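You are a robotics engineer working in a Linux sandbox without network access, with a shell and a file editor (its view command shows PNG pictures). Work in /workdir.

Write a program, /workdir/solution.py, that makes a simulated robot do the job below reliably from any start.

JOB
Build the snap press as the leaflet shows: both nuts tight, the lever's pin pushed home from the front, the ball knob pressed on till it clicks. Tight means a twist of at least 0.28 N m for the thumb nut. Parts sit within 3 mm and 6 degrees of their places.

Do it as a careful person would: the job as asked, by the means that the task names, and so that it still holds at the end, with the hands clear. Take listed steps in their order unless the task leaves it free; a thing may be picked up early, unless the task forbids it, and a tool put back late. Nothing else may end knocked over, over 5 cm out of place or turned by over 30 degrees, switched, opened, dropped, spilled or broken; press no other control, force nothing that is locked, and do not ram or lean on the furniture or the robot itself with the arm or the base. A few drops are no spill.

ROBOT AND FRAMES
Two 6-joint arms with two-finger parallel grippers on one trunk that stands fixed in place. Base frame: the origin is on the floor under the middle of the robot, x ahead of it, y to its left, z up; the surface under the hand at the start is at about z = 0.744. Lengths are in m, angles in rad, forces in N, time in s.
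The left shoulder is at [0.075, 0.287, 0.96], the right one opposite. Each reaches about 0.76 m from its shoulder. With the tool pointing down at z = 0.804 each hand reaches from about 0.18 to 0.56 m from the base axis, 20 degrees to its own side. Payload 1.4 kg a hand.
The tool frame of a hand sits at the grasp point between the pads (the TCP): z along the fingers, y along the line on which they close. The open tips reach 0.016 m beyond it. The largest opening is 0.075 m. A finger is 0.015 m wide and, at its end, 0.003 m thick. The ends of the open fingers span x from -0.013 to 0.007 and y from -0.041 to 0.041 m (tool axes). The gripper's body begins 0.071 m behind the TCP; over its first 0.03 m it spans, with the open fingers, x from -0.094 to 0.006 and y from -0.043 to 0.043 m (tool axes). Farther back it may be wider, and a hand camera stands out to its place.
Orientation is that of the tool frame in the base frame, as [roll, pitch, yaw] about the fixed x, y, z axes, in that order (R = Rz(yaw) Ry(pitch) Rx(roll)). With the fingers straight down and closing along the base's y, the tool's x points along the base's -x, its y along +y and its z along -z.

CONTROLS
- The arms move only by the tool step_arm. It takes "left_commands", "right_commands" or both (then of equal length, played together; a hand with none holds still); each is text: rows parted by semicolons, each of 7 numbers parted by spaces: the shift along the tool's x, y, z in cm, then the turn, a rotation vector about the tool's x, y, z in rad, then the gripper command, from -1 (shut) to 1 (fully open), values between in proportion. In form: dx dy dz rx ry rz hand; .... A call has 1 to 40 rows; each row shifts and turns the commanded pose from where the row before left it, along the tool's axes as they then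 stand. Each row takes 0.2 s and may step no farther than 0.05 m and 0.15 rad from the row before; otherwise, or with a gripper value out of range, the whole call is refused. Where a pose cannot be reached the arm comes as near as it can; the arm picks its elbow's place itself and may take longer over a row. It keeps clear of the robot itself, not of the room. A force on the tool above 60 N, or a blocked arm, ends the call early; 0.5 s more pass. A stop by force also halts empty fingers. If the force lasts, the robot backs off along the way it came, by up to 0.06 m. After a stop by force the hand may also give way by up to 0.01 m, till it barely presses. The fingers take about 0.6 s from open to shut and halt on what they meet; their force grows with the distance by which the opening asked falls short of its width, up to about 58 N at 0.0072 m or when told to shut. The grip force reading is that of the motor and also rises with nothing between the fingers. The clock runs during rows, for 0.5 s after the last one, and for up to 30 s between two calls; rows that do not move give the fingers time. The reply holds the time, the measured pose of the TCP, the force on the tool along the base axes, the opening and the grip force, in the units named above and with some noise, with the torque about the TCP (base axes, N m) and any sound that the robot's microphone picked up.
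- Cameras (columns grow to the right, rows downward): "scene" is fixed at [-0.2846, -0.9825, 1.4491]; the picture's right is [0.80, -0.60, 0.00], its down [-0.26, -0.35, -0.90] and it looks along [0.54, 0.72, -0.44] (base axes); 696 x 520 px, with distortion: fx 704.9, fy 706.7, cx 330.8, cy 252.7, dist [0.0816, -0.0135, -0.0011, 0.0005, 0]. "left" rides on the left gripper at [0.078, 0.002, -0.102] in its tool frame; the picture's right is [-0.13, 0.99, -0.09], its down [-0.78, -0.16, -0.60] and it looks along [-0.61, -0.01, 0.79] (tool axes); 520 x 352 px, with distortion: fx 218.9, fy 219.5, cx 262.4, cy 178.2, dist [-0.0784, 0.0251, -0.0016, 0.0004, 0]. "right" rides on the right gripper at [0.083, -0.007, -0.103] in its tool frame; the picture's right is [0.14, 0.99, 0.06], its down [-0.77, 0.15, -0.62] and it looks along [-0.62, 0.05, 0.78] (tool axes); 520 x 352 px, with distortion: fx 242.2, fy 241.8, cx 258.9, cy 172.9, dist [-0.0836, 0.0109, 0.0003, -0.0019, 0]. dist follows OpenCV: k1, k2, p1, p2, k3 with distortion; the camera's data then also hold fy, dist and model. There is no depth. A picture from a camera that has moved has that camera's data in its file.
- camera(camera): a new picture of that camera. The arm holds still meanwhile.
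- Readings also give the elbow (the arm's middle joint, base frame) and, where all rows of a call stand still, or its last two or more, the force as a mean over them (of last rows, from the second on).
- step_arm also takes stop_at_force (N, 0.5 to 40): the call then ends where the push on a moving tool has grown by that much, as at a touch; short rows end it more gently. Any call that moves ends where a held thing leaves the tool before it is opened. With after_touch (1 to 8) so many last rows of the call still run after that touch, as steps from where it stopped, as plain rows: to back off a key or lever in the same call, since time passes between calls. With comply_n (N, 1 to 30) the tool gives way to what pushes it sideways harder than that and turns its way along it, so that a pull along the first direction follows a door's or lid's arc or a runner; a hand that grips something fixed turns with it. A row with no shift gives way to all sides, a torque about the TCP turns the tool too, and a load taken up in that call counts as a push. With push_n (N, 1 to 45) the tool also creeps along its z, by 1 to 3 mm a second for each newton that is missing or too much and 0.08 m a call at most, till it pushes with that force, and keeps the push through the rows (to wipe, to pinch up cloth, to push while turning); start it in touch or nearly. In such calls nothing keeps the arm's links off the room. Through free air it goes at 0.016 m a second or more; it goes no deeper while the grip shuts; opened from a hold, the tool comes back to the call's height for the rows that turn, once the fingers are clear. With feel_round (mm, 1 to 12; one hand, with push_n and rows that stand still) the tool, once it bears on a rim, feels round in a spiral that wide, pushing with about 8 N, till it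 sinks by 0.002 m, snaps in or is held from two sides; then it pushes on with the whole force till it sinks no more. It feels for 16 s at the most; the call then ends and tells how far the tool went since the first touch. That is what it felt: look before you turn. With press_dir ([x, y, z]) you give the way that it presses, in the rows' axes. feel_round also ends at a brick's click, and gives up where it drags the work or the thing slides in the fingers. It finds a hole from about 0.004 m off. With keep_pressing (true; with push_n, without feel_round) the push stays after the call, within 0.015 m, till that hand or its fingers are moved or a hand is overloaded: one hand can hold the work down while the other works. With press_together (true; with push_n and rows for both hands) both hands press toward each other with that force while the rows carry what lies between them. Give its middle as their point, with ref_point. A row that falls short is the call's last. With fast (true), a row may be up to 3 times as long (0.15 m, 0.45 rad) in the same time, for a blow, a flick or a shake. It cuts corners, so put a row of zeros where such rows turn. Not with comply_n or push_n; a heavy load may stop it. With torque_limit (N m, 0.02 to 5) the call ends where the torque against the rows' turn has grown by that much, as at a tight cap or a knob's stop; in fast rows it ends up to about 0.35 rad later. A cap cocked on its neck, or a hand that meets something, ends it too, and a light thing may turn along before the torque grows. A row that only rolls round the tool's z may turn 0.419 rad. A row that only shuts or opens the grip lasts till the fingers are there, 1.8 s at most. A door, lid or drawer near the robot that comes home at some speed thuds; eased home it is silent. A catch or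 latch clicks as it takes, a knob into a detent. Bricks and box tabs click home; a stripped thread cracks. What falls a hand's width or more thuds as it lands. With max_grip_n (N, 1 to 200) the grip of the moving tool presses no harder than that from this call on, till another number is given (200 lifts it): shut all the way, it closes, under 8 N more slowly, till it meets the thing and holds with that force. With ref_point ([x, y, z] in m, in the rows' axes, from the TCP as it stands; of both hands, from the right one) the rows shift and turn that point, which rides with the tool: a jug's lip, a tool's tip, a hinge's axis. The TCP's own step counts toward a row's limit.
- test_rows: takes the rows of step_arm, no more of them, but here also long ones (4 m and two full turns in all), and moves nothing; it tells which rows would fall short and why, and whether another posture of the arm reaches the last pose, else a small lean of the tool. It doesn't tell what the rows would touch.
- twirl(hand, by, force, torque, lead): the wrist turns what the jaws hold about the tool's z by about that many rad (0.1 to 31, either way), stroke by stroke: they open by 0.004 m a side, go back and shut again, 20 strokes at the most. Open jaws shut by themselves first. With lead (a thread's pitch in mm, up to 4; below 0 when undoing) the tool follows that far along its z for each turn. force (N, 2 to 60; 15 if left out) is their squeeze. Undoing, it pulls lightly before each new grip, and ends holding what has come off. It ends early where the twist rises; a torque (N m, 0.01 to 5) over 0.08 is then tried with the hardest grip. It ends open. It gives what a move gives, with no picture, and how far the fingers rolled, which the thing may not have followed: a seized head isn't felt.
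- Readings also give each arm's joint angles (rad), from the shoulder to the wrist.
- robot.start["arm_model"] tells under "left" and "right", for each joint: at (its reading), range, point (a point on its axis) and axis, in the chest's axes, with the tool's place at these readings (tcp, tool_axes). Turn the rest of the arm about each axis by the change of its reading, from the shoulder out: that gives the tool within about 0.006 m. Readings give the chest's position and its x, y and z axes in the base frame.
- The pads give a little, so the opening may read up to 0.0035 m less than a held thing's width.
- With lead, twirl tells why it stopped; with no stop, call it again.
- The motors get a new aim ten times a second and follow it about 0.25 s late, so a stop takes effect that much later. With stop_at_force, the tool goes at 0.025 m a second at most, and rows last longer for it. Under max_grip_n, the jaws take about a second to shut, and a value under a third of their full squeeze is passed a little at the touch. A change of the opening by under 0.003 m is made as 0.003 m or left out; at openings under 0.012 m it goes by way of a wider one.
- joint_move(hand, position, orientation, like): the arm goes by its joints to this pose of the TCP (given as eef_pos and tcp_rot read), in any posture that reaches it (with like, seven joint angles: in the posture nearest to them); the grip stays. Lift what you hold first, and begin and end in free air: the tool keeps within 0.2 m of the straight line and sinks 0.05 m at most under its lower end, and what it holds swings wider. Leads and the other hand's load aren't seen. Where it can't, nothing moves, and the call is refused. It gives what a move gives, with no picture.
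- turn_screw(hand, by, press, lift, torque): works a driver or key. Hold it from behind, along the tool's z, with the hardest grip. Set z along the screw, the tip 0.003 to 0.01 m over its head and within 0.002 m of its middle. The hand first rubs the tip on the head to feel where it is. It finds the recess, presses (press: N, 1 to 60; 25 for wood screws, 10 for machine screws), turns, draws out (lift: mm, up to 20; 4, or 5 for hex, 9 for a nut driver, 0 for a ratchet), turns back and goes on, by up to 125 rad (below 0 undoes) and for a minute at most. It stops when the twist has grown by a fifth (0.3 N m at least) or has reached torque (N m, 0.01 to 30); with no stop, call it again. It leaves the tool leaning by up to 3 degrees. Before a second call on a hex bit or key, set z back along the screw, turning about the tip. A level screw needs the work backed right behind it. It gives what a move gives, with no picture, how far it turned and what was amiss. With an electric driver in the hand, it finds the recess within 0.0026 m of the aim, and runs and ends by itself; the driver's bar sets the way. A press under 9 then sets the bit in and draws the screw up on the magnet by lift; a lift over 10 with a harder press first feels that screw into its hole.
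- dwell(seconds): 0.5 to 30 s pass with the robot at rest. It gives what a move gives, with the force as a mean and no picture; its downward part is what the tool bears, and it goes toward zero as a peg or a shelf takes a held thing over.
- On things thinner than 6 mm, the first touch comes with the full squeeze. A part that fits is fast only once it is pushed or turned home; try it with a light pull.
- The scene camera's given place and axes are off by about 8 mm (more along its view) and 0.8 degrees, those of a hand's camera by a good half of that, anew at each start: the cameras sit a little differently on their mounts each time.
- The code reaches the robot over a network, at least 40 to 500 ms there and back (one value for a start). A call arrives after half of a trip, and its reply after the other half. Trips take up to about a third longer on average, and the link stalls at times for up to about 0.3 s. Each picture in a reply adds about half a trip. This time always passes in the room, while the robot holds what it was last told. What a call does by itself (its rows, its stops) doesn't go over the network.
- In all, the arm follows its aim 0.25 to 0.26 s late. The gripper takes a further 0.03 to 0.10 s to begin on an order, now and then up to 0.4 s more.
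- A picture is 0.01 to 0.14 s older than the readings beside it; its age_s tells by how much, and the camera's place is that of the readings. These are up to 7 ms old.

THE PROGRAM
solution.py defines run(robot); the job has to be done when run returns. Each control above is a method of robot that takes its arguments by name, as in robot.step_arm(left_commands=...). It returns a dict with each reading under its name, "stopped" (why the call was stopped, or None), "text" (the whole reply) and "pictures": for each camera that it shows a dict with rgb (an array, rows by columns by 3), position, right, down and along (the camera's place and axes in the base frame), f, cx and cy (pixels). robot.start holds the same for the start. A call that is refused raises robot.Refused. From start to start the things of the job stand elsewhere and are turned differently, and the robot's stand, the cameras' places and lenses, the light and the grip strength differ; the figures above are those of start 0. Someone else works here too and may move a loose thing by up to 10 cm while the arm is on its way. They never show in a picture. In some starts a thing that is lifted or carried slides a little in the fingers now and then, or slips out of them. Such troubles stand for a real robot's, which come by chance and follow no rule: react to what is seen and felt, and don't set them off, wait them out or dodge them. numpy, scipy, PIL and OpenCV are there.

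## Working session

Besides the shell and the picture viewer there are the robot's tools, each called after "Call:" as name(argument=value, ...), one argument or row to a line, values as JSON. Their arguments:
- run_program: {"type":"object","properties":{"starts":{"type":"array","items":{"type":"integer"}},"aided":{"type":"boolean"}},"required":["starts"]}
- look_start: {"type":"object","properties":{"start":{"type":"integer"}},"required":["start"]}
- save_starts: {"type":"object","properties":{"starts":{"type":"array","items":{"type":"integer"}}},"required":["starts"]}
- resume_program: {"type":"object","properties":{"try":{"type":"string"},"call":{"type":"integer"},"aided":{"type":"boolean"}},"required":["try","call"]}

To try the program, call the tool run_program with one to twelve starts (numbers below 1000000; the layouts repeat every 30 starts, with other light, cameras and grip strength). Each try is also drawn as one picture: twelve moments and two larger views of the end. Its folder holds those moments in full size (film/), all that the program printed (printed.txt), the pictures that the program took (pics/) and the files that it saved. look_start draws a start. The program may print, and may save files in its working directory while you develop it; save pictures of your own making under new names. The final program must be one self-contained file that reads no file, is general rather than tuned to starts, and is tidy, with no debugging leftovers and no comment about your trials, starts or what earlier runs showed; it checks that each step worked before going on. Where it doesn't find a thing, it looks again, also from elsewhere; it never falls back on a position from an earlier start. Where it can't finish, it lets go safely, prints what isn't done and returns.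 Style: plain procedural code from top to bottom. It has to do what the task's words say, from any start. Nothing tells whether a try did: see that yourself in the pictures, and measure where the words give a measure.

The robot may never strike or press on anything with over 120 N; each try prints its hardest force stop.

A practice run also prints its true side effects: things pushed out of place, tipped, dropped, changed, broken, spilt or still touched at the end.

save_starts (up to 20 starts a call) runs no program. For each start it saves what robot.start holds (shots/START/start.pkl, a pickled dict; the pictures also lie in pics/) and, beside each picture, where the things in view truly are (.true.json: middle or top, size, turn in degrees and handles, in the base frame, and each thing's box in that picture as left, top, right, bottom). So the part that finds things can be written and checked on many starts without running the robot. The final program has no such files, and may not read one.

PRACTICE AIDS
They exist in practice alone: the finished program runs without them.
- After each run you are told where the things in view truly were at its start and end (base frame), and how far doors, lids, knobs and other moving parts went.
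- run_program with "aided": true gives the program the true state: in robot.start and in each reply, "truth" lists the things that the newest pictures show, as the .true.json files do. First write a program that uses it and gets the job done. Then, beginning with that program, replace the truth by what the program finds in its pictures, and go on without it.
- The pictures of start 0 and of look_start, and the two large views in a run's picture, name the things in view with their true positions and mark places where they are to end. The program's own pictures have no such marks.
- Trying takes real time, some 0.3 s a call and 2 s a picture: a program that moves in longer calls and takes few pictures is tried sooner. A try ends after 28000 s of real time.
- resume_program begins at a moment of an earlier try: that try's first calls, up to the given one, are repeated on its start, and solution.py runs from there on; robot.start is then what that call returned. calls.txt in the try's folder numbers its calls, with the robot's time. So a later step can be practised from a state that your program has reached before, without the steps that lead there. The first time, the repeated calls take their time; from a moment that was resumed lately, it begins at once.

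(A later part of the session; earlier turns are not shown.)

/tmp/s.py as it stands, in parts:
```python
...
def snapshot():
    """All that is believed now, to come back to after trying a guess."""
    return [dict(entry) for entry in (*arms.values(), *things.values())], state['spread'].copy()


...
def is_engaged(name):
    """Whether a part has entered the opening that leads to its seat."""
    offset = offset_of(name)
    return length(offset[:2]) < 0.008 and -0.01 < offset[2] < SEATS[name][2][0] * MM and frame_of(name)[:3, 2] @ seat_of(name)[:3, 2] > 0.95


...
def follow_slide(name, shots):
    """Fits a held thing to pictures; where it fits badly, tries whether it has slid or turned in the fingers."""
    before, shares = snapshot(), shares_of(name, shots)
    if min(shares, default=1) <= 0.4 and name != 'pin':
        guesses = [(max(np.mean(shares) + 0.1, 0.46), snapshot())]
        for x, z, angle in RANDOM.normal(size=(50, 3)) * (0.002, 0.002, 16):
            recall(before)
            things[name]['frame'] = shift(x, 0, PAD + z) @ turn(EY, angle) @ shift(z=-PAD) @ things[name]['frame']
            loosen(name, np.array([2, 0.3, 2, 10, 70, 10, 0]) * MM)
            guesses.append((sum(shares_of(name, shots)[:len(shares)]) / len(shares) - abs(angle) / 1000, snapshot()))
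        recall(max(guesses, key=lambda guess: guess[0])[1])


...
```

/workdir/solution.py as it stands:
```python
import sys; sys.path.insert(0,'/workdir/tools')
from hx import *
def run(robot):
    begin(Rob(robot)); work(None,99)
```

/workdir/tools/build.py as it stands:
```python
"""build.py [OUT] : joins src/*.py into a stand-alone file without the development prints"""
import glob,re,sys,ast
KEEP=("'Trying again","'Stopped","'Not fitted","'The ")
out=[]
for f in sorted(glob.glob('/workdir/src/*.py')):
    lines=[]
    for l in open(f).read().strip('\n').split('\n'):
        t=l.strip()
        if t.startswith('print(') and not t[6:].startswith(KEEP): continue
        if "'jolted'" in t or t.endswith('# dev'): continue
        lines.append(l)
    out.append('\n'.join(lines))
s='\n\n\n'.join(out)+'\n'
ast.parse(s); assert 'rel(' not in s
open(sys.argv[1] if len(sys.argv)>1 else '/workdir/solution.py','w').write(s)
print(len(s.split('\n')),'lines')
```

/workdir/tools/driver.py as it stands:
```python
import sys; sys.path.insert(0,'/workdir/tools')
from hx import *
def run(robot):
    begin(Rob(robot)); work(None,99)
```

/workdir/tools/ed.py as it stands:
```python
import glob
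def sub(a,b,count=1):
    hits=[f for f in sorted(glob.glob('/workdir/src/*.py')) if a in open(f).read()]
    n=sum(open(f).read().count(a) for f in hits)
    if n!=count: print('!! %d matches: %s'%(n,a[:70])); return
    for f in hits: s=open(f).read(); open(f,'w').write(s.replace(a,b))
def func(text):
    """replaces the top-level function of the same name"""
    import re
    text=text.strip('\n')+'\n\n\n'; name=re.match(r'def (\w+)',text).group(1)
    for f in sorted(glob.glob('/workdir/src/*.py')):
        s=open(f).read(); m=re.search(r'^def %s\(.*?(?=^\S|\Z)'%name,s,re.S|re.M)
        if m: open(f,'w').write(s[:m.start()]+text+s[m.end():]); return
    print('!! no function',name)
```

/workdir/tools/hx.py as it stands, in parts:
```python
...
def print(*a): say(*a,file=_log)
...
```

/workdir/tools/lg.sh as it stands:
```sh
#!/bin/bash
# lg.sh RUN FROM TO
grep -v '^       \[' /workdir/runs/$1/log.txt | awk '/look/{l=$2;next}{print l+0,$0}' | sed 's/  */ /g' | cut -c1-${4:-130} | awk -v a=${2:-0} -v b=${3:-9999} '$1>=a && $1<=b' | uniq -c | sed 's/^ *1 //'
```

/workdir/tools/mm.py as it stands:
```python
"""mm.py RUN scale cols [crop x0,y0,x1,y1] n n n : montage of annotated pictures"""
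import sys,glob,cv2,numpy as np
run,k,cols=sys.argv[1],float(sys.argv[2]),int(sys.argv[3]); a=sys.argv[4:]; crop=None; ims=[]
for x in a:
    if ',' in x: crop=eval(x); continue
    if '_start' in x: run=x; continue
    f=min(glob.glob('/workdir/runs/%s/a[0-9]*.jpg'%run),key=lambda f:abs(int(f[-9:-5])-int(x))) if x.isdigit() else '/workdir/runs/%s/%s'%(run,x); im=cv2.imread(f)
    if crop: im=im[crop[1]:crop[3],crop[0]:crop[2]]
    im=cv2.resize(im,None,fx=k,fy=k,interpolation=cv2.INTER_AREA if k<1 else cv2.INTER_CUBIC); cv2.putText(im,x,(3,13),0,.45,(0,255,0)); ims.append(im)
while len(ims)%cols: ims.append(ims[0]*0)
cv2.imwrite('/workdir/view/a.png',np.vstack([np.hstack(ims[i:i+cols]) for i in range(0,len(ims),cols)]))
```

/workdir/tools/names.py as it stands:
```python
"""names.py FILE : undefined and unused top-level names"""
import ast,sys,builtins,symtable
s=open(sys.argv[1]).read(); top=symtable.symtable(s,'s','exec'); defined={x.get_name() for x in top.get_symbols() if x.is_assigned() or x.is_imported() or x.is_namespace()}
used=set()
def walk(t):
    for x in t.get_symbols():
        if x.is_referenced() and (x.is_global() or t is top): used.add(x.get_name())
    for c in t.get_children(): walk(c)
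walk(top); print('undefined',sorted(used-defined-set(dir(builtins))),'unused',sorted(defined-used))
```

```bash
cd /workdir; sh tools/lg.sh 051_start117 276 448 150 | head -60; echo; sh tools/lg.sh 051_start102 0 2000 150 | grep -v stroke | head -130
```

```text
276 confirm fence [0.81 0.44] [-0.2 0.1 0.2 -0.3 0.7 0.4]
276 DONE fence [-0.2 0.1 0.2 -0.3 0.7 0.4]
276 CHECKPOINT 276 3 spring 1 t=461
276 pick spring 1 left 0.5 skew 0
285 grip spring 1 left w 19.8 19.5 s 0.971 [-0.1 0.1 1. ]
289 carry spring 1 0.1 0.01
300 entered spring 1 1
317 slid? spring 1 [0.39 0.46] [0.53 0.56]
317 Trying again: the spring 1 has turned in the fingers
317 carry spring 1 inf 0.01
317 aside spring 1 2.4
320 slid? spring 1 [0.26] [0.46 0.41]
326 confirm spring 1 [0.02] [-42.5 101.6 -16.6 -0. -0. -59.9]
330 find_near spring 1 [0. 0. 0. 0. 0. 0.02 0. ] [0.381 0.21 0.749] [ 0.46 -0.218 0.861]
332 find_near spring 1 [0. 0. 0. 0. 0. 0.03 0.03] [0.406 0.21 0.733] [-0.664 0.119 0.738]
334 find_near spring 1 [0. 0. 0. 0. 0. 0.01 0. ] [0.346 0.259 0.736] [-0.047 0.87 0.492]
344 find_near spring 1 [0. 0. 0. 0. 0.09 0.02 0. ] [0.401 0.198 0.783] [-0.03 0.859 -0.511]
344 confirm spring 1 [0.19 0.32] [ 2.6 33.6 31.9 120.8 -3.7 -4.5]
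355 find_near spring 1 [0. 0. 0. 0. 0. 0. 0.] [ 0.357 -0.435 0.728] [-0.003 0.18 0.984]
355 pick head right 2.6 skew 0
363 grip head right w 29.1 28.8 s 0.971 [-0.4 -0.8 0.3]
367 aside head 2.5
375 confirm head [0.53] [-128.5 -97.4 -98.9 -0.3 -0. -0.4]
375 Trying again: the spring 1 is not to be seen
380 find_near spring 1 [0. 0. 0. 0. 0. 0.02 0. ] [ 0.268 -0.043 0.765] [0.012 0.976 0.218]
382 find_near spring 1 [0. 0. 0.11 0.11 0.09 0. 0. ] [ 0.257 -0.17 0.755] [ 0.374 -0.623 0.687]
382 confirm spring 1 [0.5] [-131.4 -328.3 4.9 -47.1 3.2 -57.9]
385 confirm spring 1 [0.12] [-131.4 -328.3 4.9 -47.1 3.2 -57.9]
388 find_near spring 1 [0. 0. 0.1 0.1 0.1 0. 0. ] [0.39 0.165 0.762] [ 0.393 -0.139 0.909]
388 confirm spring 1 [0.28] [ -7.9 -0. 11.6 0.1 -25.1 38.6]
399 find_near spring 1 [0. 0. 0. 0.06 0. 0. 0. ] [ 0.249 -0.198 0.775] [ 0.067 0.817 -0.572]
410 find_near spring 1 [0. 0. 0. 0. 0. 0.02 0. ] [0.484 0.328 0.736] [-0.001 0.943 0.332]
414 find_near spring 1 [0. 0.14 0. 0.15 0.14 0.02 0. ] [0.393 0.16 0.758] [ 0.149 -0.105 0.983]
414 confirm spring 1 [0.52] [-3.8 -4. 6.5 0.8 -5.1 97.6]
416 confirm spring 1 [0.54] [-1.8 0.5 4.2 -1.4 -0.8 97.1]
416 pick spring 1 left 0.5 skew 0
424 grip spring 1 left w 19.8 19.0 s 0.970 [0.1 0.6 0.8]
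431 entered spring 1 1
448 confirm spring 1 [0.38 0.55] [-0.2 0.3 0.9 -1.8 0.8 0. ]
448 DONE spring 1 [-0.2 0.3 0.9 -1.8 0.8 0. ]
448 CHECKPOINT 448 4 spring 2 t=872
448 pick spring 2 left 0.5 skew 0

20 confirm head [0.69 0.72 0.68 0.61 0.6 ] [100.4 348.9 -87.7 -88.5 -53.7 -89.8]
20 confirm guide bar [0.85 0.93] [-106.7 342.2 -48.8 0.1 -0.8 -7.1]
20 confirm lever [0.68 0.58 0.62 0.68] [ 9.5 -84.7 -43.4 -68.9 69. -69.6]
20 confirm die table [0.83 0.79 0.76 0.75] [236.7 279.1 -15. -0.3 0.4 114. ]
20 confirm fence [0.77 0.77 0.67 0.76 0.75] [ 105.7 -328.9 -17.1 1.6 -0.4 -57.9]
20 confirm knob [0.78 0.83 0.86 0.81] [-164.2 22.3 459.9 12.6 121.4 -121.2]
20 CHECKPOINT 20 0 die table t=27
20 pick die table left 6.6 skew 20
29 grip die table left w 51.6 59.0 s 0.992 [-1.8 -0. -1. ]
29 Trying again: the fingers missed the die table
37 find_near die table [0.45 0.45 0.41 0.41 0.41 0.41] [0.677 0.39 0.743] [0.032 0.002 0.999]
37 confirm die table [0.86 0.83] [243.7 281.5 -17.9 -0.1 -0.2 111.5]
39 confirm die table [0.84] [243.7 281.6 -17.8 -0.2 -0.1 111.6]
39 pick die table left 8.0 skew 20
47 grip die table left w 51.6 59.5 s 0.991 [-1.7 -0.2 -1.7]
47 Trying again: the fingers missed the die table
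55 find_near die table [0.43 0.44 0.4 0.4 0.39 0.4 ] [0.677 0.389 0.746] [ 0.003 -0.001 1. ]
55 confirm die table [0.84 0.7 ] [244.3 280. -15.9 -0.1 -0.5 109.5]
57 confirm die table [0.76] [243.6 281.2 -16.4 -0.2 -0.3 109.3]
61 find_near die table [0.43 0.42 0.41 0.39 0.42 0.4 ] [0.679 0.391 0.744] [ 0.017 -0.067 0.998]
61 confirm die table [0.82 0.73] [245.1 282.3 -17.4 -0.4 -0.7 109.5]
63 confirm die table [0.76] [245.1 282.6 -17.5 -0.4 -0.5 109.6]
63 pick head left 6.2 skew 0
71 grip head left w 23.8 23.5 s 0.991 [-3.4 -1.1 -4.2]
77 aside head 5.7
85 confirm head [0.79] [-125.2 77. -86.6 -110.2 -29.6 -110.7]
85 draw die table -2.3 [-46. 47. 24.] [-75. 9. 0.]
105 find_near die table [0.44 0.42 0.39 0.37 0.39 0.39] [0.6 0.398 0.744] [ 0.007 -0.028 1. ]
105 confirm die table [0.8 0.8] [166.2 289.7 -17.9 -0.4 -0. 112.1]
107 confirm die table [0.82] [166.6 289.1 -17.2 -0.5 -0.1 112.1]
107 pick die table left 2.4 skew 0
115 grip die table left w 51.5 50.8 s 0.990 [ 0.2 0.3 -0.4]
119 carry die table 0.7 0.1
128 entered die table 1
141 confirm die table [0.83 0.8 ] [ 0.2 0.1 0.5 0.1 -0.1 0.3]
141 DONE die table [ 0.2 0.1 0.5 0.1 -0.1 0.3]
141 CHECKPOINT 141 1 lower die t=336
141 pick lower die left 0.3 skew 0
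150 grip lower die left w 21.8 20.8 s 0.992 [-0.1 0.8 -0.7]
155 carry lower die 0.1 0.0
166 entered lower die 1
186 confirm lower die [0.68 0.53] [ 0. -0.2 0.3 -0.1 1.4 0. ]
186 DONE lower die [ 0. -0.2 0.3 -0.1 1.4 0. ]
186 CHECKPOINT 186 2 fence t=406
186 pick fence right 2.9 skew 0
195 grip fence right w 15.9 15.2 s 0.991 [-2.1 -0.7 -1.6]
199 carry fence inf 0.03
199 aside fence 2.9
199 [200] stopped in row 18 (right hand): the held thing left the tool; the commanded pose is now the measured one heard: thud, thud | stopped in row 
199 Trying again: the fence slipped out
207 find_near fence [0.24 0.24 0.21 0.21 0.22 0.04] [ 0.385 -0.023 0.746] [ 0.014 -0.02 1. ]
207 confirm fence [0.76 0.76] [ -86.1 -131.3 -17.4 -0.2 -0.7 69.8]
210 confirm fence [0.73] [ -86.7 -131.7 -17.4 -0.1 -0.3 69.8]
210 pick fence left 1.2 skew 0
219 grip fence left w 15.9 15.2 s 0.991 [-0. 0.1 -0.1]
223 carry fence 0.3 0.03
232 entered fence 1
250 confirm fence [0.75 0.68] [-0.3 0. -0.4 -0.1 3. -0. ]
250 DONE fence [-0.3 0. -0.4 -0.1 3. -0. ]
250 CHECKPOINT 250 3 spring 1 t=536
250 pick spring 1 right 0.8 skew 0
259 grip spring 1 right w 20.2 19.5 s 0.991 [-0.4 0. 0.2]
263 carry spring 1 0.3 0.01
274 entered spring 1 1
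295 confirm spring 1 [0.65 0.59] [-0. 0.4 0.2 -1.3 0.6 0. ]
295 DONE spring 1 [-0. 0.4 0.2 -1.3 0.6 0. ]
295 CHECKPOINT 295 4 spring 2 t=611
295 pick spring 2 left 0.5 skew 0
304 grip spring 2 left w 20.2 20.0 s 0.990 [-0.1 0.9 0.7]
309 carry spring 2 0.2 0.01
320 entered spring 2 1
339 confirm spring 2 [0.44 0.7 ] [ 0.7 -0.3 3.9 -0.1 1.4 -0.5]
339 pick spring 2 right 0.6 skew 0
348 grip spring 2 right w 20.2 20.0 s 0.990 [ 0.5 -0.2 1.9]
352 carry spring 2 0.3 0.02
363 entered spring 2 1
388 confirm spring 2 [0.5 0.66] [ 0.1 -0.4 0.8 -0.9 -2.1 0. ]
388 DONE spring 2 [ 0.1 -0.4 0.8 -0.9 -2.1 0. ]
388 CHECKPOINT 388 5 guide bar t=770
388 pick guide bar left 0.4 skew 0
397 grip guide bar left w 29.7 29.5 s 0.990 [-1.3 -1.4 -1.2]
401 carry guide bar 0.1 0.0
413 entered guide bar 1
430 confirm guide bar [0.71 0.79] [ 0.2 -0.3 0.8 -0.3 -0.2 0. ]
430 DONE guide bar [ 0.2 -0.3 0.8 -0.3 -0.2 0. ]
430 CHECKPOINT 430 6 ram t=850
430 pick ram right 0.3 skew 0
439 grip ram right w 11.9 11.0 s 0.990 [-1.2 -0.8 -1.4]
443 carry ram 0.1 0.0
454 entered ram 1
471 confirm ram [0.67 0.72] [-0.6 0.5 0.2 -0.1 0.4 0. ]
471 DONE ram [-0.6 0.5 0.2 -0.1 0.4 0. ]
471 CHECKPOINT 471 7 head t=916
471 pick head left 3.7 skew 0
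480 grip head left w 23.8 23.5 s 0.990 [ 1.2 -0.5 0.2]
484 carry head inf 0.0
484 aside head 2.8
492 confirm head [0.71] [ -68. 140.4 -101.3 0.4 -0. 119.8]
492 pick head left 0.5 skew 0
500 grip head left w 29.7 29.5 s 0.989 [-3.7 -0.9 -1.1]
506 carry head 0.1 0.0
515 entered head 1
528 entered head 1
547 confirm head [0.62 0.7 ] [ 0.3 -0.1 2.2 -0.3 -0.2 -0.2]
547 DONE head [ 0.3 -0.1 2.2 -0.3 -0.2 -0.2]
547 CHECKPOINT 547 8 nut 1 t=1055
547 pick nut 1 left 0.1 skew 0
550 Trying again: the nut 1 is not where it was
556 find_near nut 1 [0.19 0.23 0.24 0.25 0.23 0.25 0.25] [ 0.391 -0.135 0.77 ] [0. 0. 1.]
556 confirm nut 1 [0.76 0.78] [ -42.2 -312.7 -91. 0.6 0.1 29.6]
558 confirm nut 1 [0.69] [ -41.7 -312.8 -91.1 0.1 -0.4 29.6]
558 pick nut 1 left 0.2 skew 0
567 grip nut 1 left w 27.7 26.7 s 0.990 [-1.1 0.8 -0.9]
571 carry nut 1 0.1 0.0
580 entered nut 1 1
599 confirm nut 1 [0.74 0.68] [0.1 0.4 9.3 0.8 0.6 0. ]
599 tighten nut 1 left 32 0 9.3
602 [655] stopped in row 13 (left hand): the held thing left the tool; the commanded pose is now the measured one stopped in row 13 (left hand): the h
665 confirm nut 1 [0.68] [ 0.3 -0.1 2.3 -0.1 -0.3 -0. ]
665 DONE nut 1 [ 0.3 -0.1 2.3 -0.1 -0.3 -0. ]
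665 CHECKPOINT 665 9 nut 2 t=1398
665 pick nut 2 right 0.2 skew 0
676 grip nut 2 right w 27.7 26.2 s 0.989 [-1.4 -0.4 -1.1]
680 carry nut 2 0.1 0.0
689 entered nut 2 1
710 confirm nut 2 [0.63 0.82] [-0.1 -0.4 9.5 -0.7 0.6 -0.2]
710 tighten nut 2 right 16 52 9.5
827 confirm nut 2 [0.54] [-0.1 -0. 1.4 -1.9 -0.6 0. ]
827 DONE nut 2 [-0.1 -0. 1.4 -1.9 -0.6 0. ]
827 CHECKPOINT 827 10 pin t=1774
```

```bash
cd /workdir; sed -n '218,242p' runs/051_start117/log.txt | sed 's/  */ /g' | cut -c1-200; sed -n '316,328p' runs/051_start117/calls.txt | cut -c1-150; python tools/mm.py 051_start117 0.45 3 300 316 317 320 326 328 330 332 414
```

```text
 [-1.5 -2.6 81.6] [ 0. 0. -2.5] [ 0.7 -1.3 84.2] [ 4.6 -3. 0. ] [1.2 2.2 5.6]
 [-1.5 -1.4 81.6] [ 0.225 0.39 -2.5 ] [ 0.1 -2.1 84.9] [ 4.4 -3.1 -0.3] [1.2 1.5 8.1]
 [-1.5 -0.3 81.6] [ 0.45 0.779 -2.5 ] [-0.3 1.3 74.4] [ 5. -3. -0.4] [-0.4 -0.3 -0.4]
entered spring 1 1
 [-0.3 1. 59.4] [0. 0. 0.] [-0.1 -0.1 59.5] [ 0.2 -0.2 -0.1] [-1.6 -0.9 -1.1]
 [-0.3 1. 44.5] [0. 0. 0.] [-1. 0.6 43.5] [ 0.1 -0.2 -0.2] [-0.2 -1.2 0.7]
 [-0.3 1. 28.5] [0. 0. 0.] [-1.2 -0.1 28.1] [-0.1 -0.2 -0.2] [-0.8 -0.2 0.5]
 [-0.3 1. 13.1] [0. 0. 0.] [-1. 0.2 12.7] [-0. -0.2 -0.2] [0.6 0.8 0.9]
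 [-0.3 1. 0. ] [0. 0. 0.] [-0.9 -0. 1.1] [-0.1 0.1 -0.2] [-0.3 0.5 1. ]
 [-0.9 -0. -0.9] [-0. -0. -2.] [-0.6 0.1 0.7] [-0. -0.1 -0.2] [0.6 2.7 6.2]
 look 316 l ba60 lo61 di91 fe62
 look 317 r ba45 lo59 di82 fe56
slid? spring 1 [0.39 0.46] [0.53 0.56]
Trying again: the spring 1 has turned in the fingers
carry spring 1 inf 0.01
aside spring 1 2.4
 look 320 l ba52 lo78 di68 fe76
slid? spring 1 [0.26] [0.46 0.41]
 look 326 l ba58 sp64 pe79 ra75 nu65 lo80 pi74 le54 di69 fe81
confirm spring 1 [0.02] [-42.5 101.6 -16.6 -0. -0. -59.9]
 look 328 l ba54 lo72 gu84 le54 di66 fe75
 look 330 l le66
find_near spring 1 [0. 0. 0. 0. 0. 0.02 0. ] [0.381 0.21 0.749] [ 0.46 -0.218 0.861]
 look 332 l ba55 sp54 pe69 ra78 nu59 lo65 he69 le74 di78 fe79 kn83
find_near spring 1 [0. 0. 0. 0. 0. 0.03 0.03] [0.406 0.21 0.733] [-0.664 0.119 0.738]
316 515.8 s camera
317 516.1 s camera
318 526.1 s step_arm
319 529.6 s step_arm
320 529.6 s camera
321 538.4 s step_arm
322 544.2 s step_arm
323 545.5 s step_arm
324 546.9 s step_arm
325 548.6 s step_arm
326 548.7 s camera
327 552.0 s step_arm
328 552.0 s camera
```

View /workdir/view/a.png

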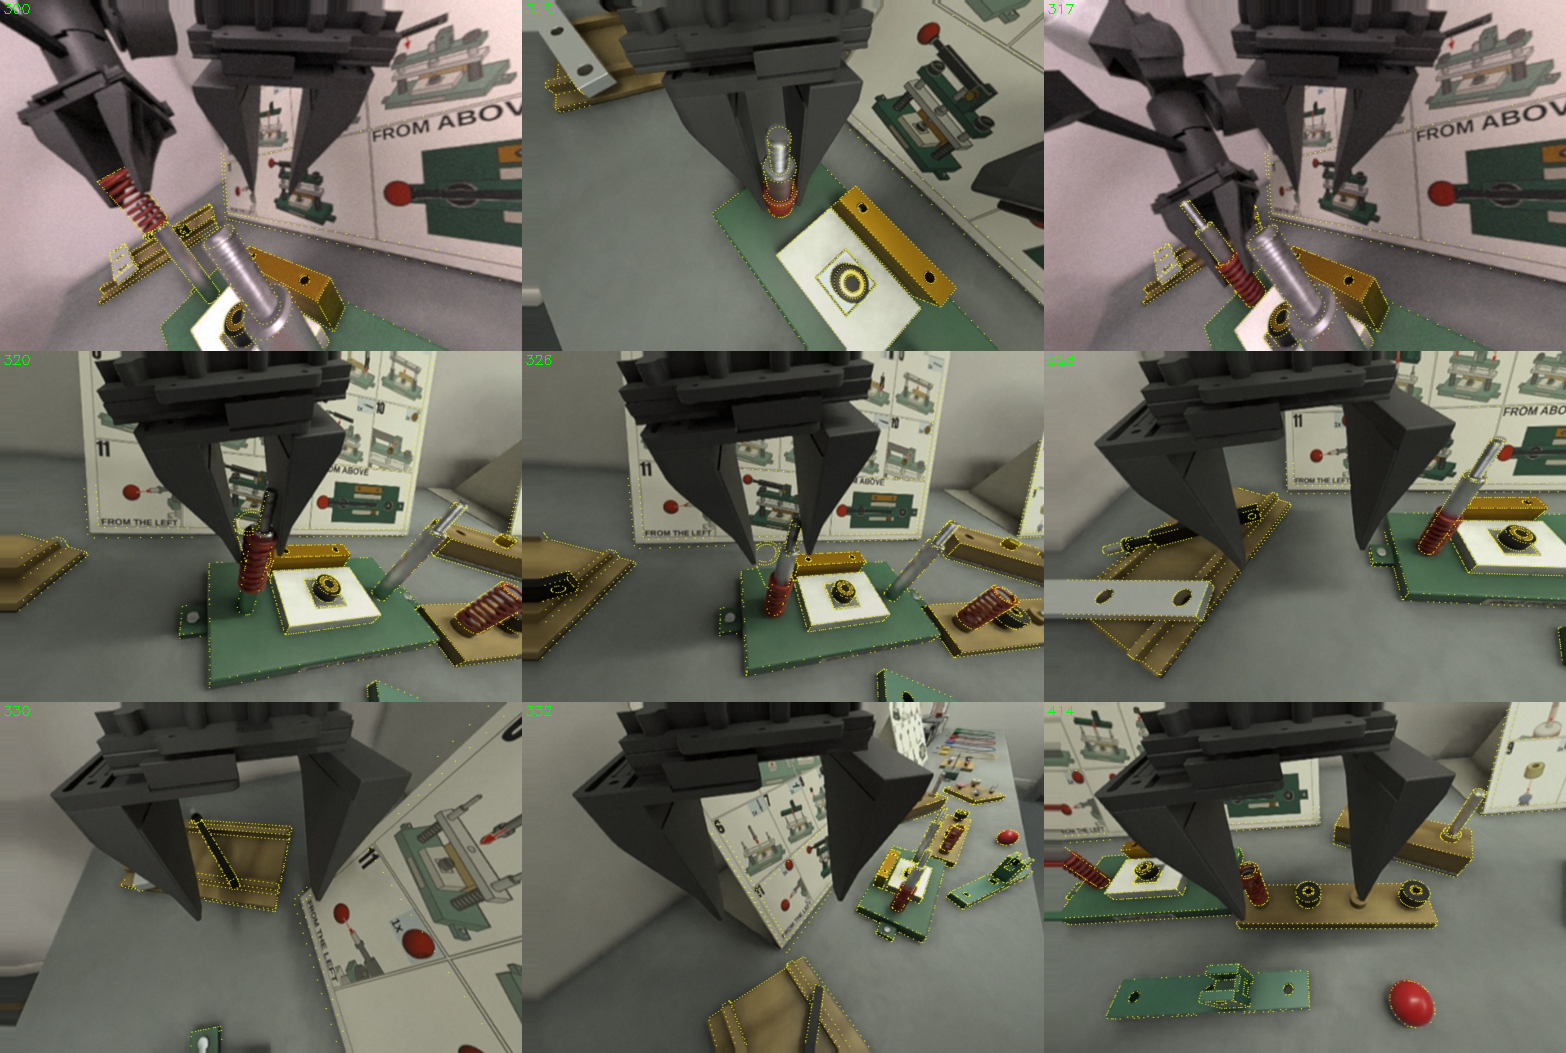

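```bash
cd /workdir; python - <<'E'
import glob,re
for f in sorted(glob.glob('runs/05[01]_*/log.txt')+glob.glob('runs/04[135]_*/log.txt')):
    L=[l.strip() for l in open(f) if not l.startswith('       [') and 'look' not in l and 'stroke' not in l]
    for i,l in enumerate(L):
        if l.startswith('slid?') and L[i-1].startswith(('entered','swing')):
            print(f[5:-8],re.sub(' +',' ',' | '.join(x[:62] for x in L[i:i+3])).replace('Trying again: the ',''))
E
```

```text
041_start30 slid? spring 2 [0.62 0.32] [0.57 0.59] | confirm spring 2 [0.42 0.38] [-0.2 0.1 -1.1 -1.8 -3.8 0.1] | DONE spring 2 [-0.2 0.1 -1.1 -1.8 -3.8 0.1]
041_start37 slid? spring 2 [0.39] [0.49 0.64] | spring 2 has turned in the fingers | entered spring 2 1
041_start48 slid? spring 1 [0.3 0.71] [0.6 0.64] | confirm spring 1 [0.48 0.56] [ 0.1 0.1 -0.5 -1.6 -2. 0. ] | DONE spring 1 [ 0.1 0.1 -0.5 -1.6 -2. 0. ]
041_start54 slid? pin [0.39 0.63] [0.61 0.65] | pressed [ 1.2 -0. 1.3 1.4 -3.2 -0. ] | pressed [ 0.1 1.1 0.5 -0.6 2.2 0.5]
041_start56 slid? pin [0.39 0.78] [0.69 0.67] | pressed [ 1.4 -3. 0.3 -0.1 0.4 0.6] | confirm pin [0.57 0.64] [ 0.2 0. 0.5 1.2 0.5 -0.1]
041_start64 slid? spring 1 [0.77 0.1 ] [0.54 0.56] | confirm spring 1 [0.75 0.38] [ 0. 0.1 0.5 -0.5 0.9 -0. ] | DONE spring 1 [ 0. 0.1 0.5 -0.5 0.9 -0. ]
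043_start68 slid? spring 2 [0.41 0.34] [0.47 0.56] | confirm spring 2 [0.47 0.5 ] [ 0. -0.1 3. -1.2 -0.6 0.1] | pick spring 2 right 0.5 skew 0
043_start68 slid? spring 2 [0.22] [0.46 0.63] | spring 2 does not go home | carry spring 2 2.0
043_start69 slid? die table [0.71 0.4 ] [0.65 0.64] | confirm die table [0.83 0.38] [-0.2 0. 1. 0.6 0.3 -0. ] | DONE die table [-0.2 0. 1. 0.6 0.3 -0. ]
043_start75 slid? spring 1 [0.57 0.39] [0.58 0.46] | confirm spring 1 [0.68 0.35] [ 0.1 -0.1 -1.8 1.2 1.8 0. ] | DONE spring 1 [ 0.1 -0.1 -1.8 1.2 1.8 0. ]
043_start75 slid? lever [0.66 0.38] [0.62 0.57] | place [-1. -0.3 6.7 -1.2 0.4 -0.1] | slid? lever [0.66 0.26] [0.56 0.53]
043_start75 slid? lever [0.64 0.23] [0.54 0.62] | place [ 1.3 2.2 7.5 -4.8 -2.1 -0.8] | slid? lever [0.51 0.26] [0.49 0.51]
045_start82 slid? lower die [0.68 0.4 ] [0.64 0.61] | confirm lower die [0.74 0.54] [-0. -0.2 0.4 0.2 -0.4 0. ] | DONE lower die [-0. -0.2 0.4 0.2 -0.4 0. ]
045_start82 slid? knob [0.36 0.51] [0.53 0.61] | swing 7.9 | slid? knob [0.39 0.78] [0.68 0.62]
045_start82 slid? knob [0.39 0.78] [0.68 0.62] | swing 7.7 | slid? knob [0.37 0.78] [0.67 0.61]
045_start82 slid? knob [0.37 0.78] [0.67 0.61] | swing 7.6 | slid? knob [0.37 0.6 ] [0.58 0.6 ]
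045_start82 slid? knob [0.37 0.6 ] [0.58 0.6 ] | knob has turned in the fingers | bore 0.31 23.0 0.71
045_start98 slid? spring 2 [0.48 0.39] [0.54 0.49] | confirm spring 2 [0.3 0.57] [ 0.1 -0. -0.4 1.2 -0.5 0. ] | DONE spring 2 [ 0.1 -0. -0.4 1.2 -0.5 0. ]
045_start98 slid? lever [0.61 0.37] [0.59 0.52] | place [-0.2 0.6 -0.8 0. -0.1 0.4] | carry pin 0.7
050_start85 slid? spring 1 [0.39 0.59] [0.59 0.49] | confirm spring 1 [0.42 0.58] [ 0.1 0.5 -1.8 2.1 -0.9 -0.1] | DONE spring 1 [ 0.1 0.5 -1.8 2.1 -0.9 -0.1]
050_start88 slid? knob [0.76 0.38] [0.67 0.63] | swing 1.1 | slid? knob [0.78 0.36] [0.67 0.67]
050_start88 slid? knob [0.78 0.36] [0.67 0.67] | swing 0.0 | confirm knob [0.76 0.49] [ 0.4 -0.6 -0.3 -1.8 -3. 0. ]
050_start91 slid? die table [0.54 0.39] [0.57 0.63] | confirm die table [0.64 0.46] [-0.3 -0. 0.6 -0.1 -0.2 0.2] | DONE die table [-0.3 -0. 0.6 -0.1 -0.2 0.2]
050_start94 slid? spring 2 [0.25 0.27] [0.46 0.46] | spring 2 does not go home | slid? spring 2 [0.23 0.3 ] [0.46 0.49]
051_start106 slid? spring 2 [0.38] [0.48 0.74] | spring 2 has turned in the fingers | slid? spring 2 [0.58 0.38] [0.58 0.57]
051_start117 slid? spring 1 [0.39 0.46] [0.53 0.56] | spring 1 has turned in the fingers | carry spring 1 inf 0.01
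051_start119 slid? lower die [0.68 0.38] [0.63 0.65] | confirm lower die [0.78 0.66] [ 0. 0.1 -0.8 -0.4 0.5 0. ] | DONE lower die [ 0. 0.1 -0.8 -0.4 0.5 0. ]
051_start122 slid? spring 2 [0.38] [0.48 0.71] | confirm spring 2 [0.52 0.41] [-0.1 -0.5 -1.9 3.1 -0. -0. ] | DONE spring 2 [-0.1 -0.5 -1.9 3.1 -0. -0. ]
051_start130 slid? spring 2 [0.34 0.32] [0.46 0.42] | confirm spring 2 [0.45 0.37] [-0.1 0. -0.6 -0.2 -0.3 0. ] | DONE spring 2 [-0.1 0. -0.6 -0.2 -0.3 0. ]
```

```bash
cd /workdir/tools; cat > /tmp/a.py <<'E'
from ed import *
sub("guesses = [(max(np.mean(shares) + 0.1, 0.46), snapshot())]","guesses = [(max(np.mean(shares) + 0.1, 0.46) + 0.08 * is_engaged(name), snapshot())]")
E
python - < /tmp/a.py; cd ..; cp tools/driver.py solution.py; python tools/build.py /tmp/s.py; python tools/names.py /tmp/s.py; rm -rf /tmp/src_052; cp -r src /tmp/src_052; df -h /workdir | tail -1
```

```text
2335 lines
undefined [] unused ['run', 'set_in']
/dev/vda        252G   27G   56G  33% /
```

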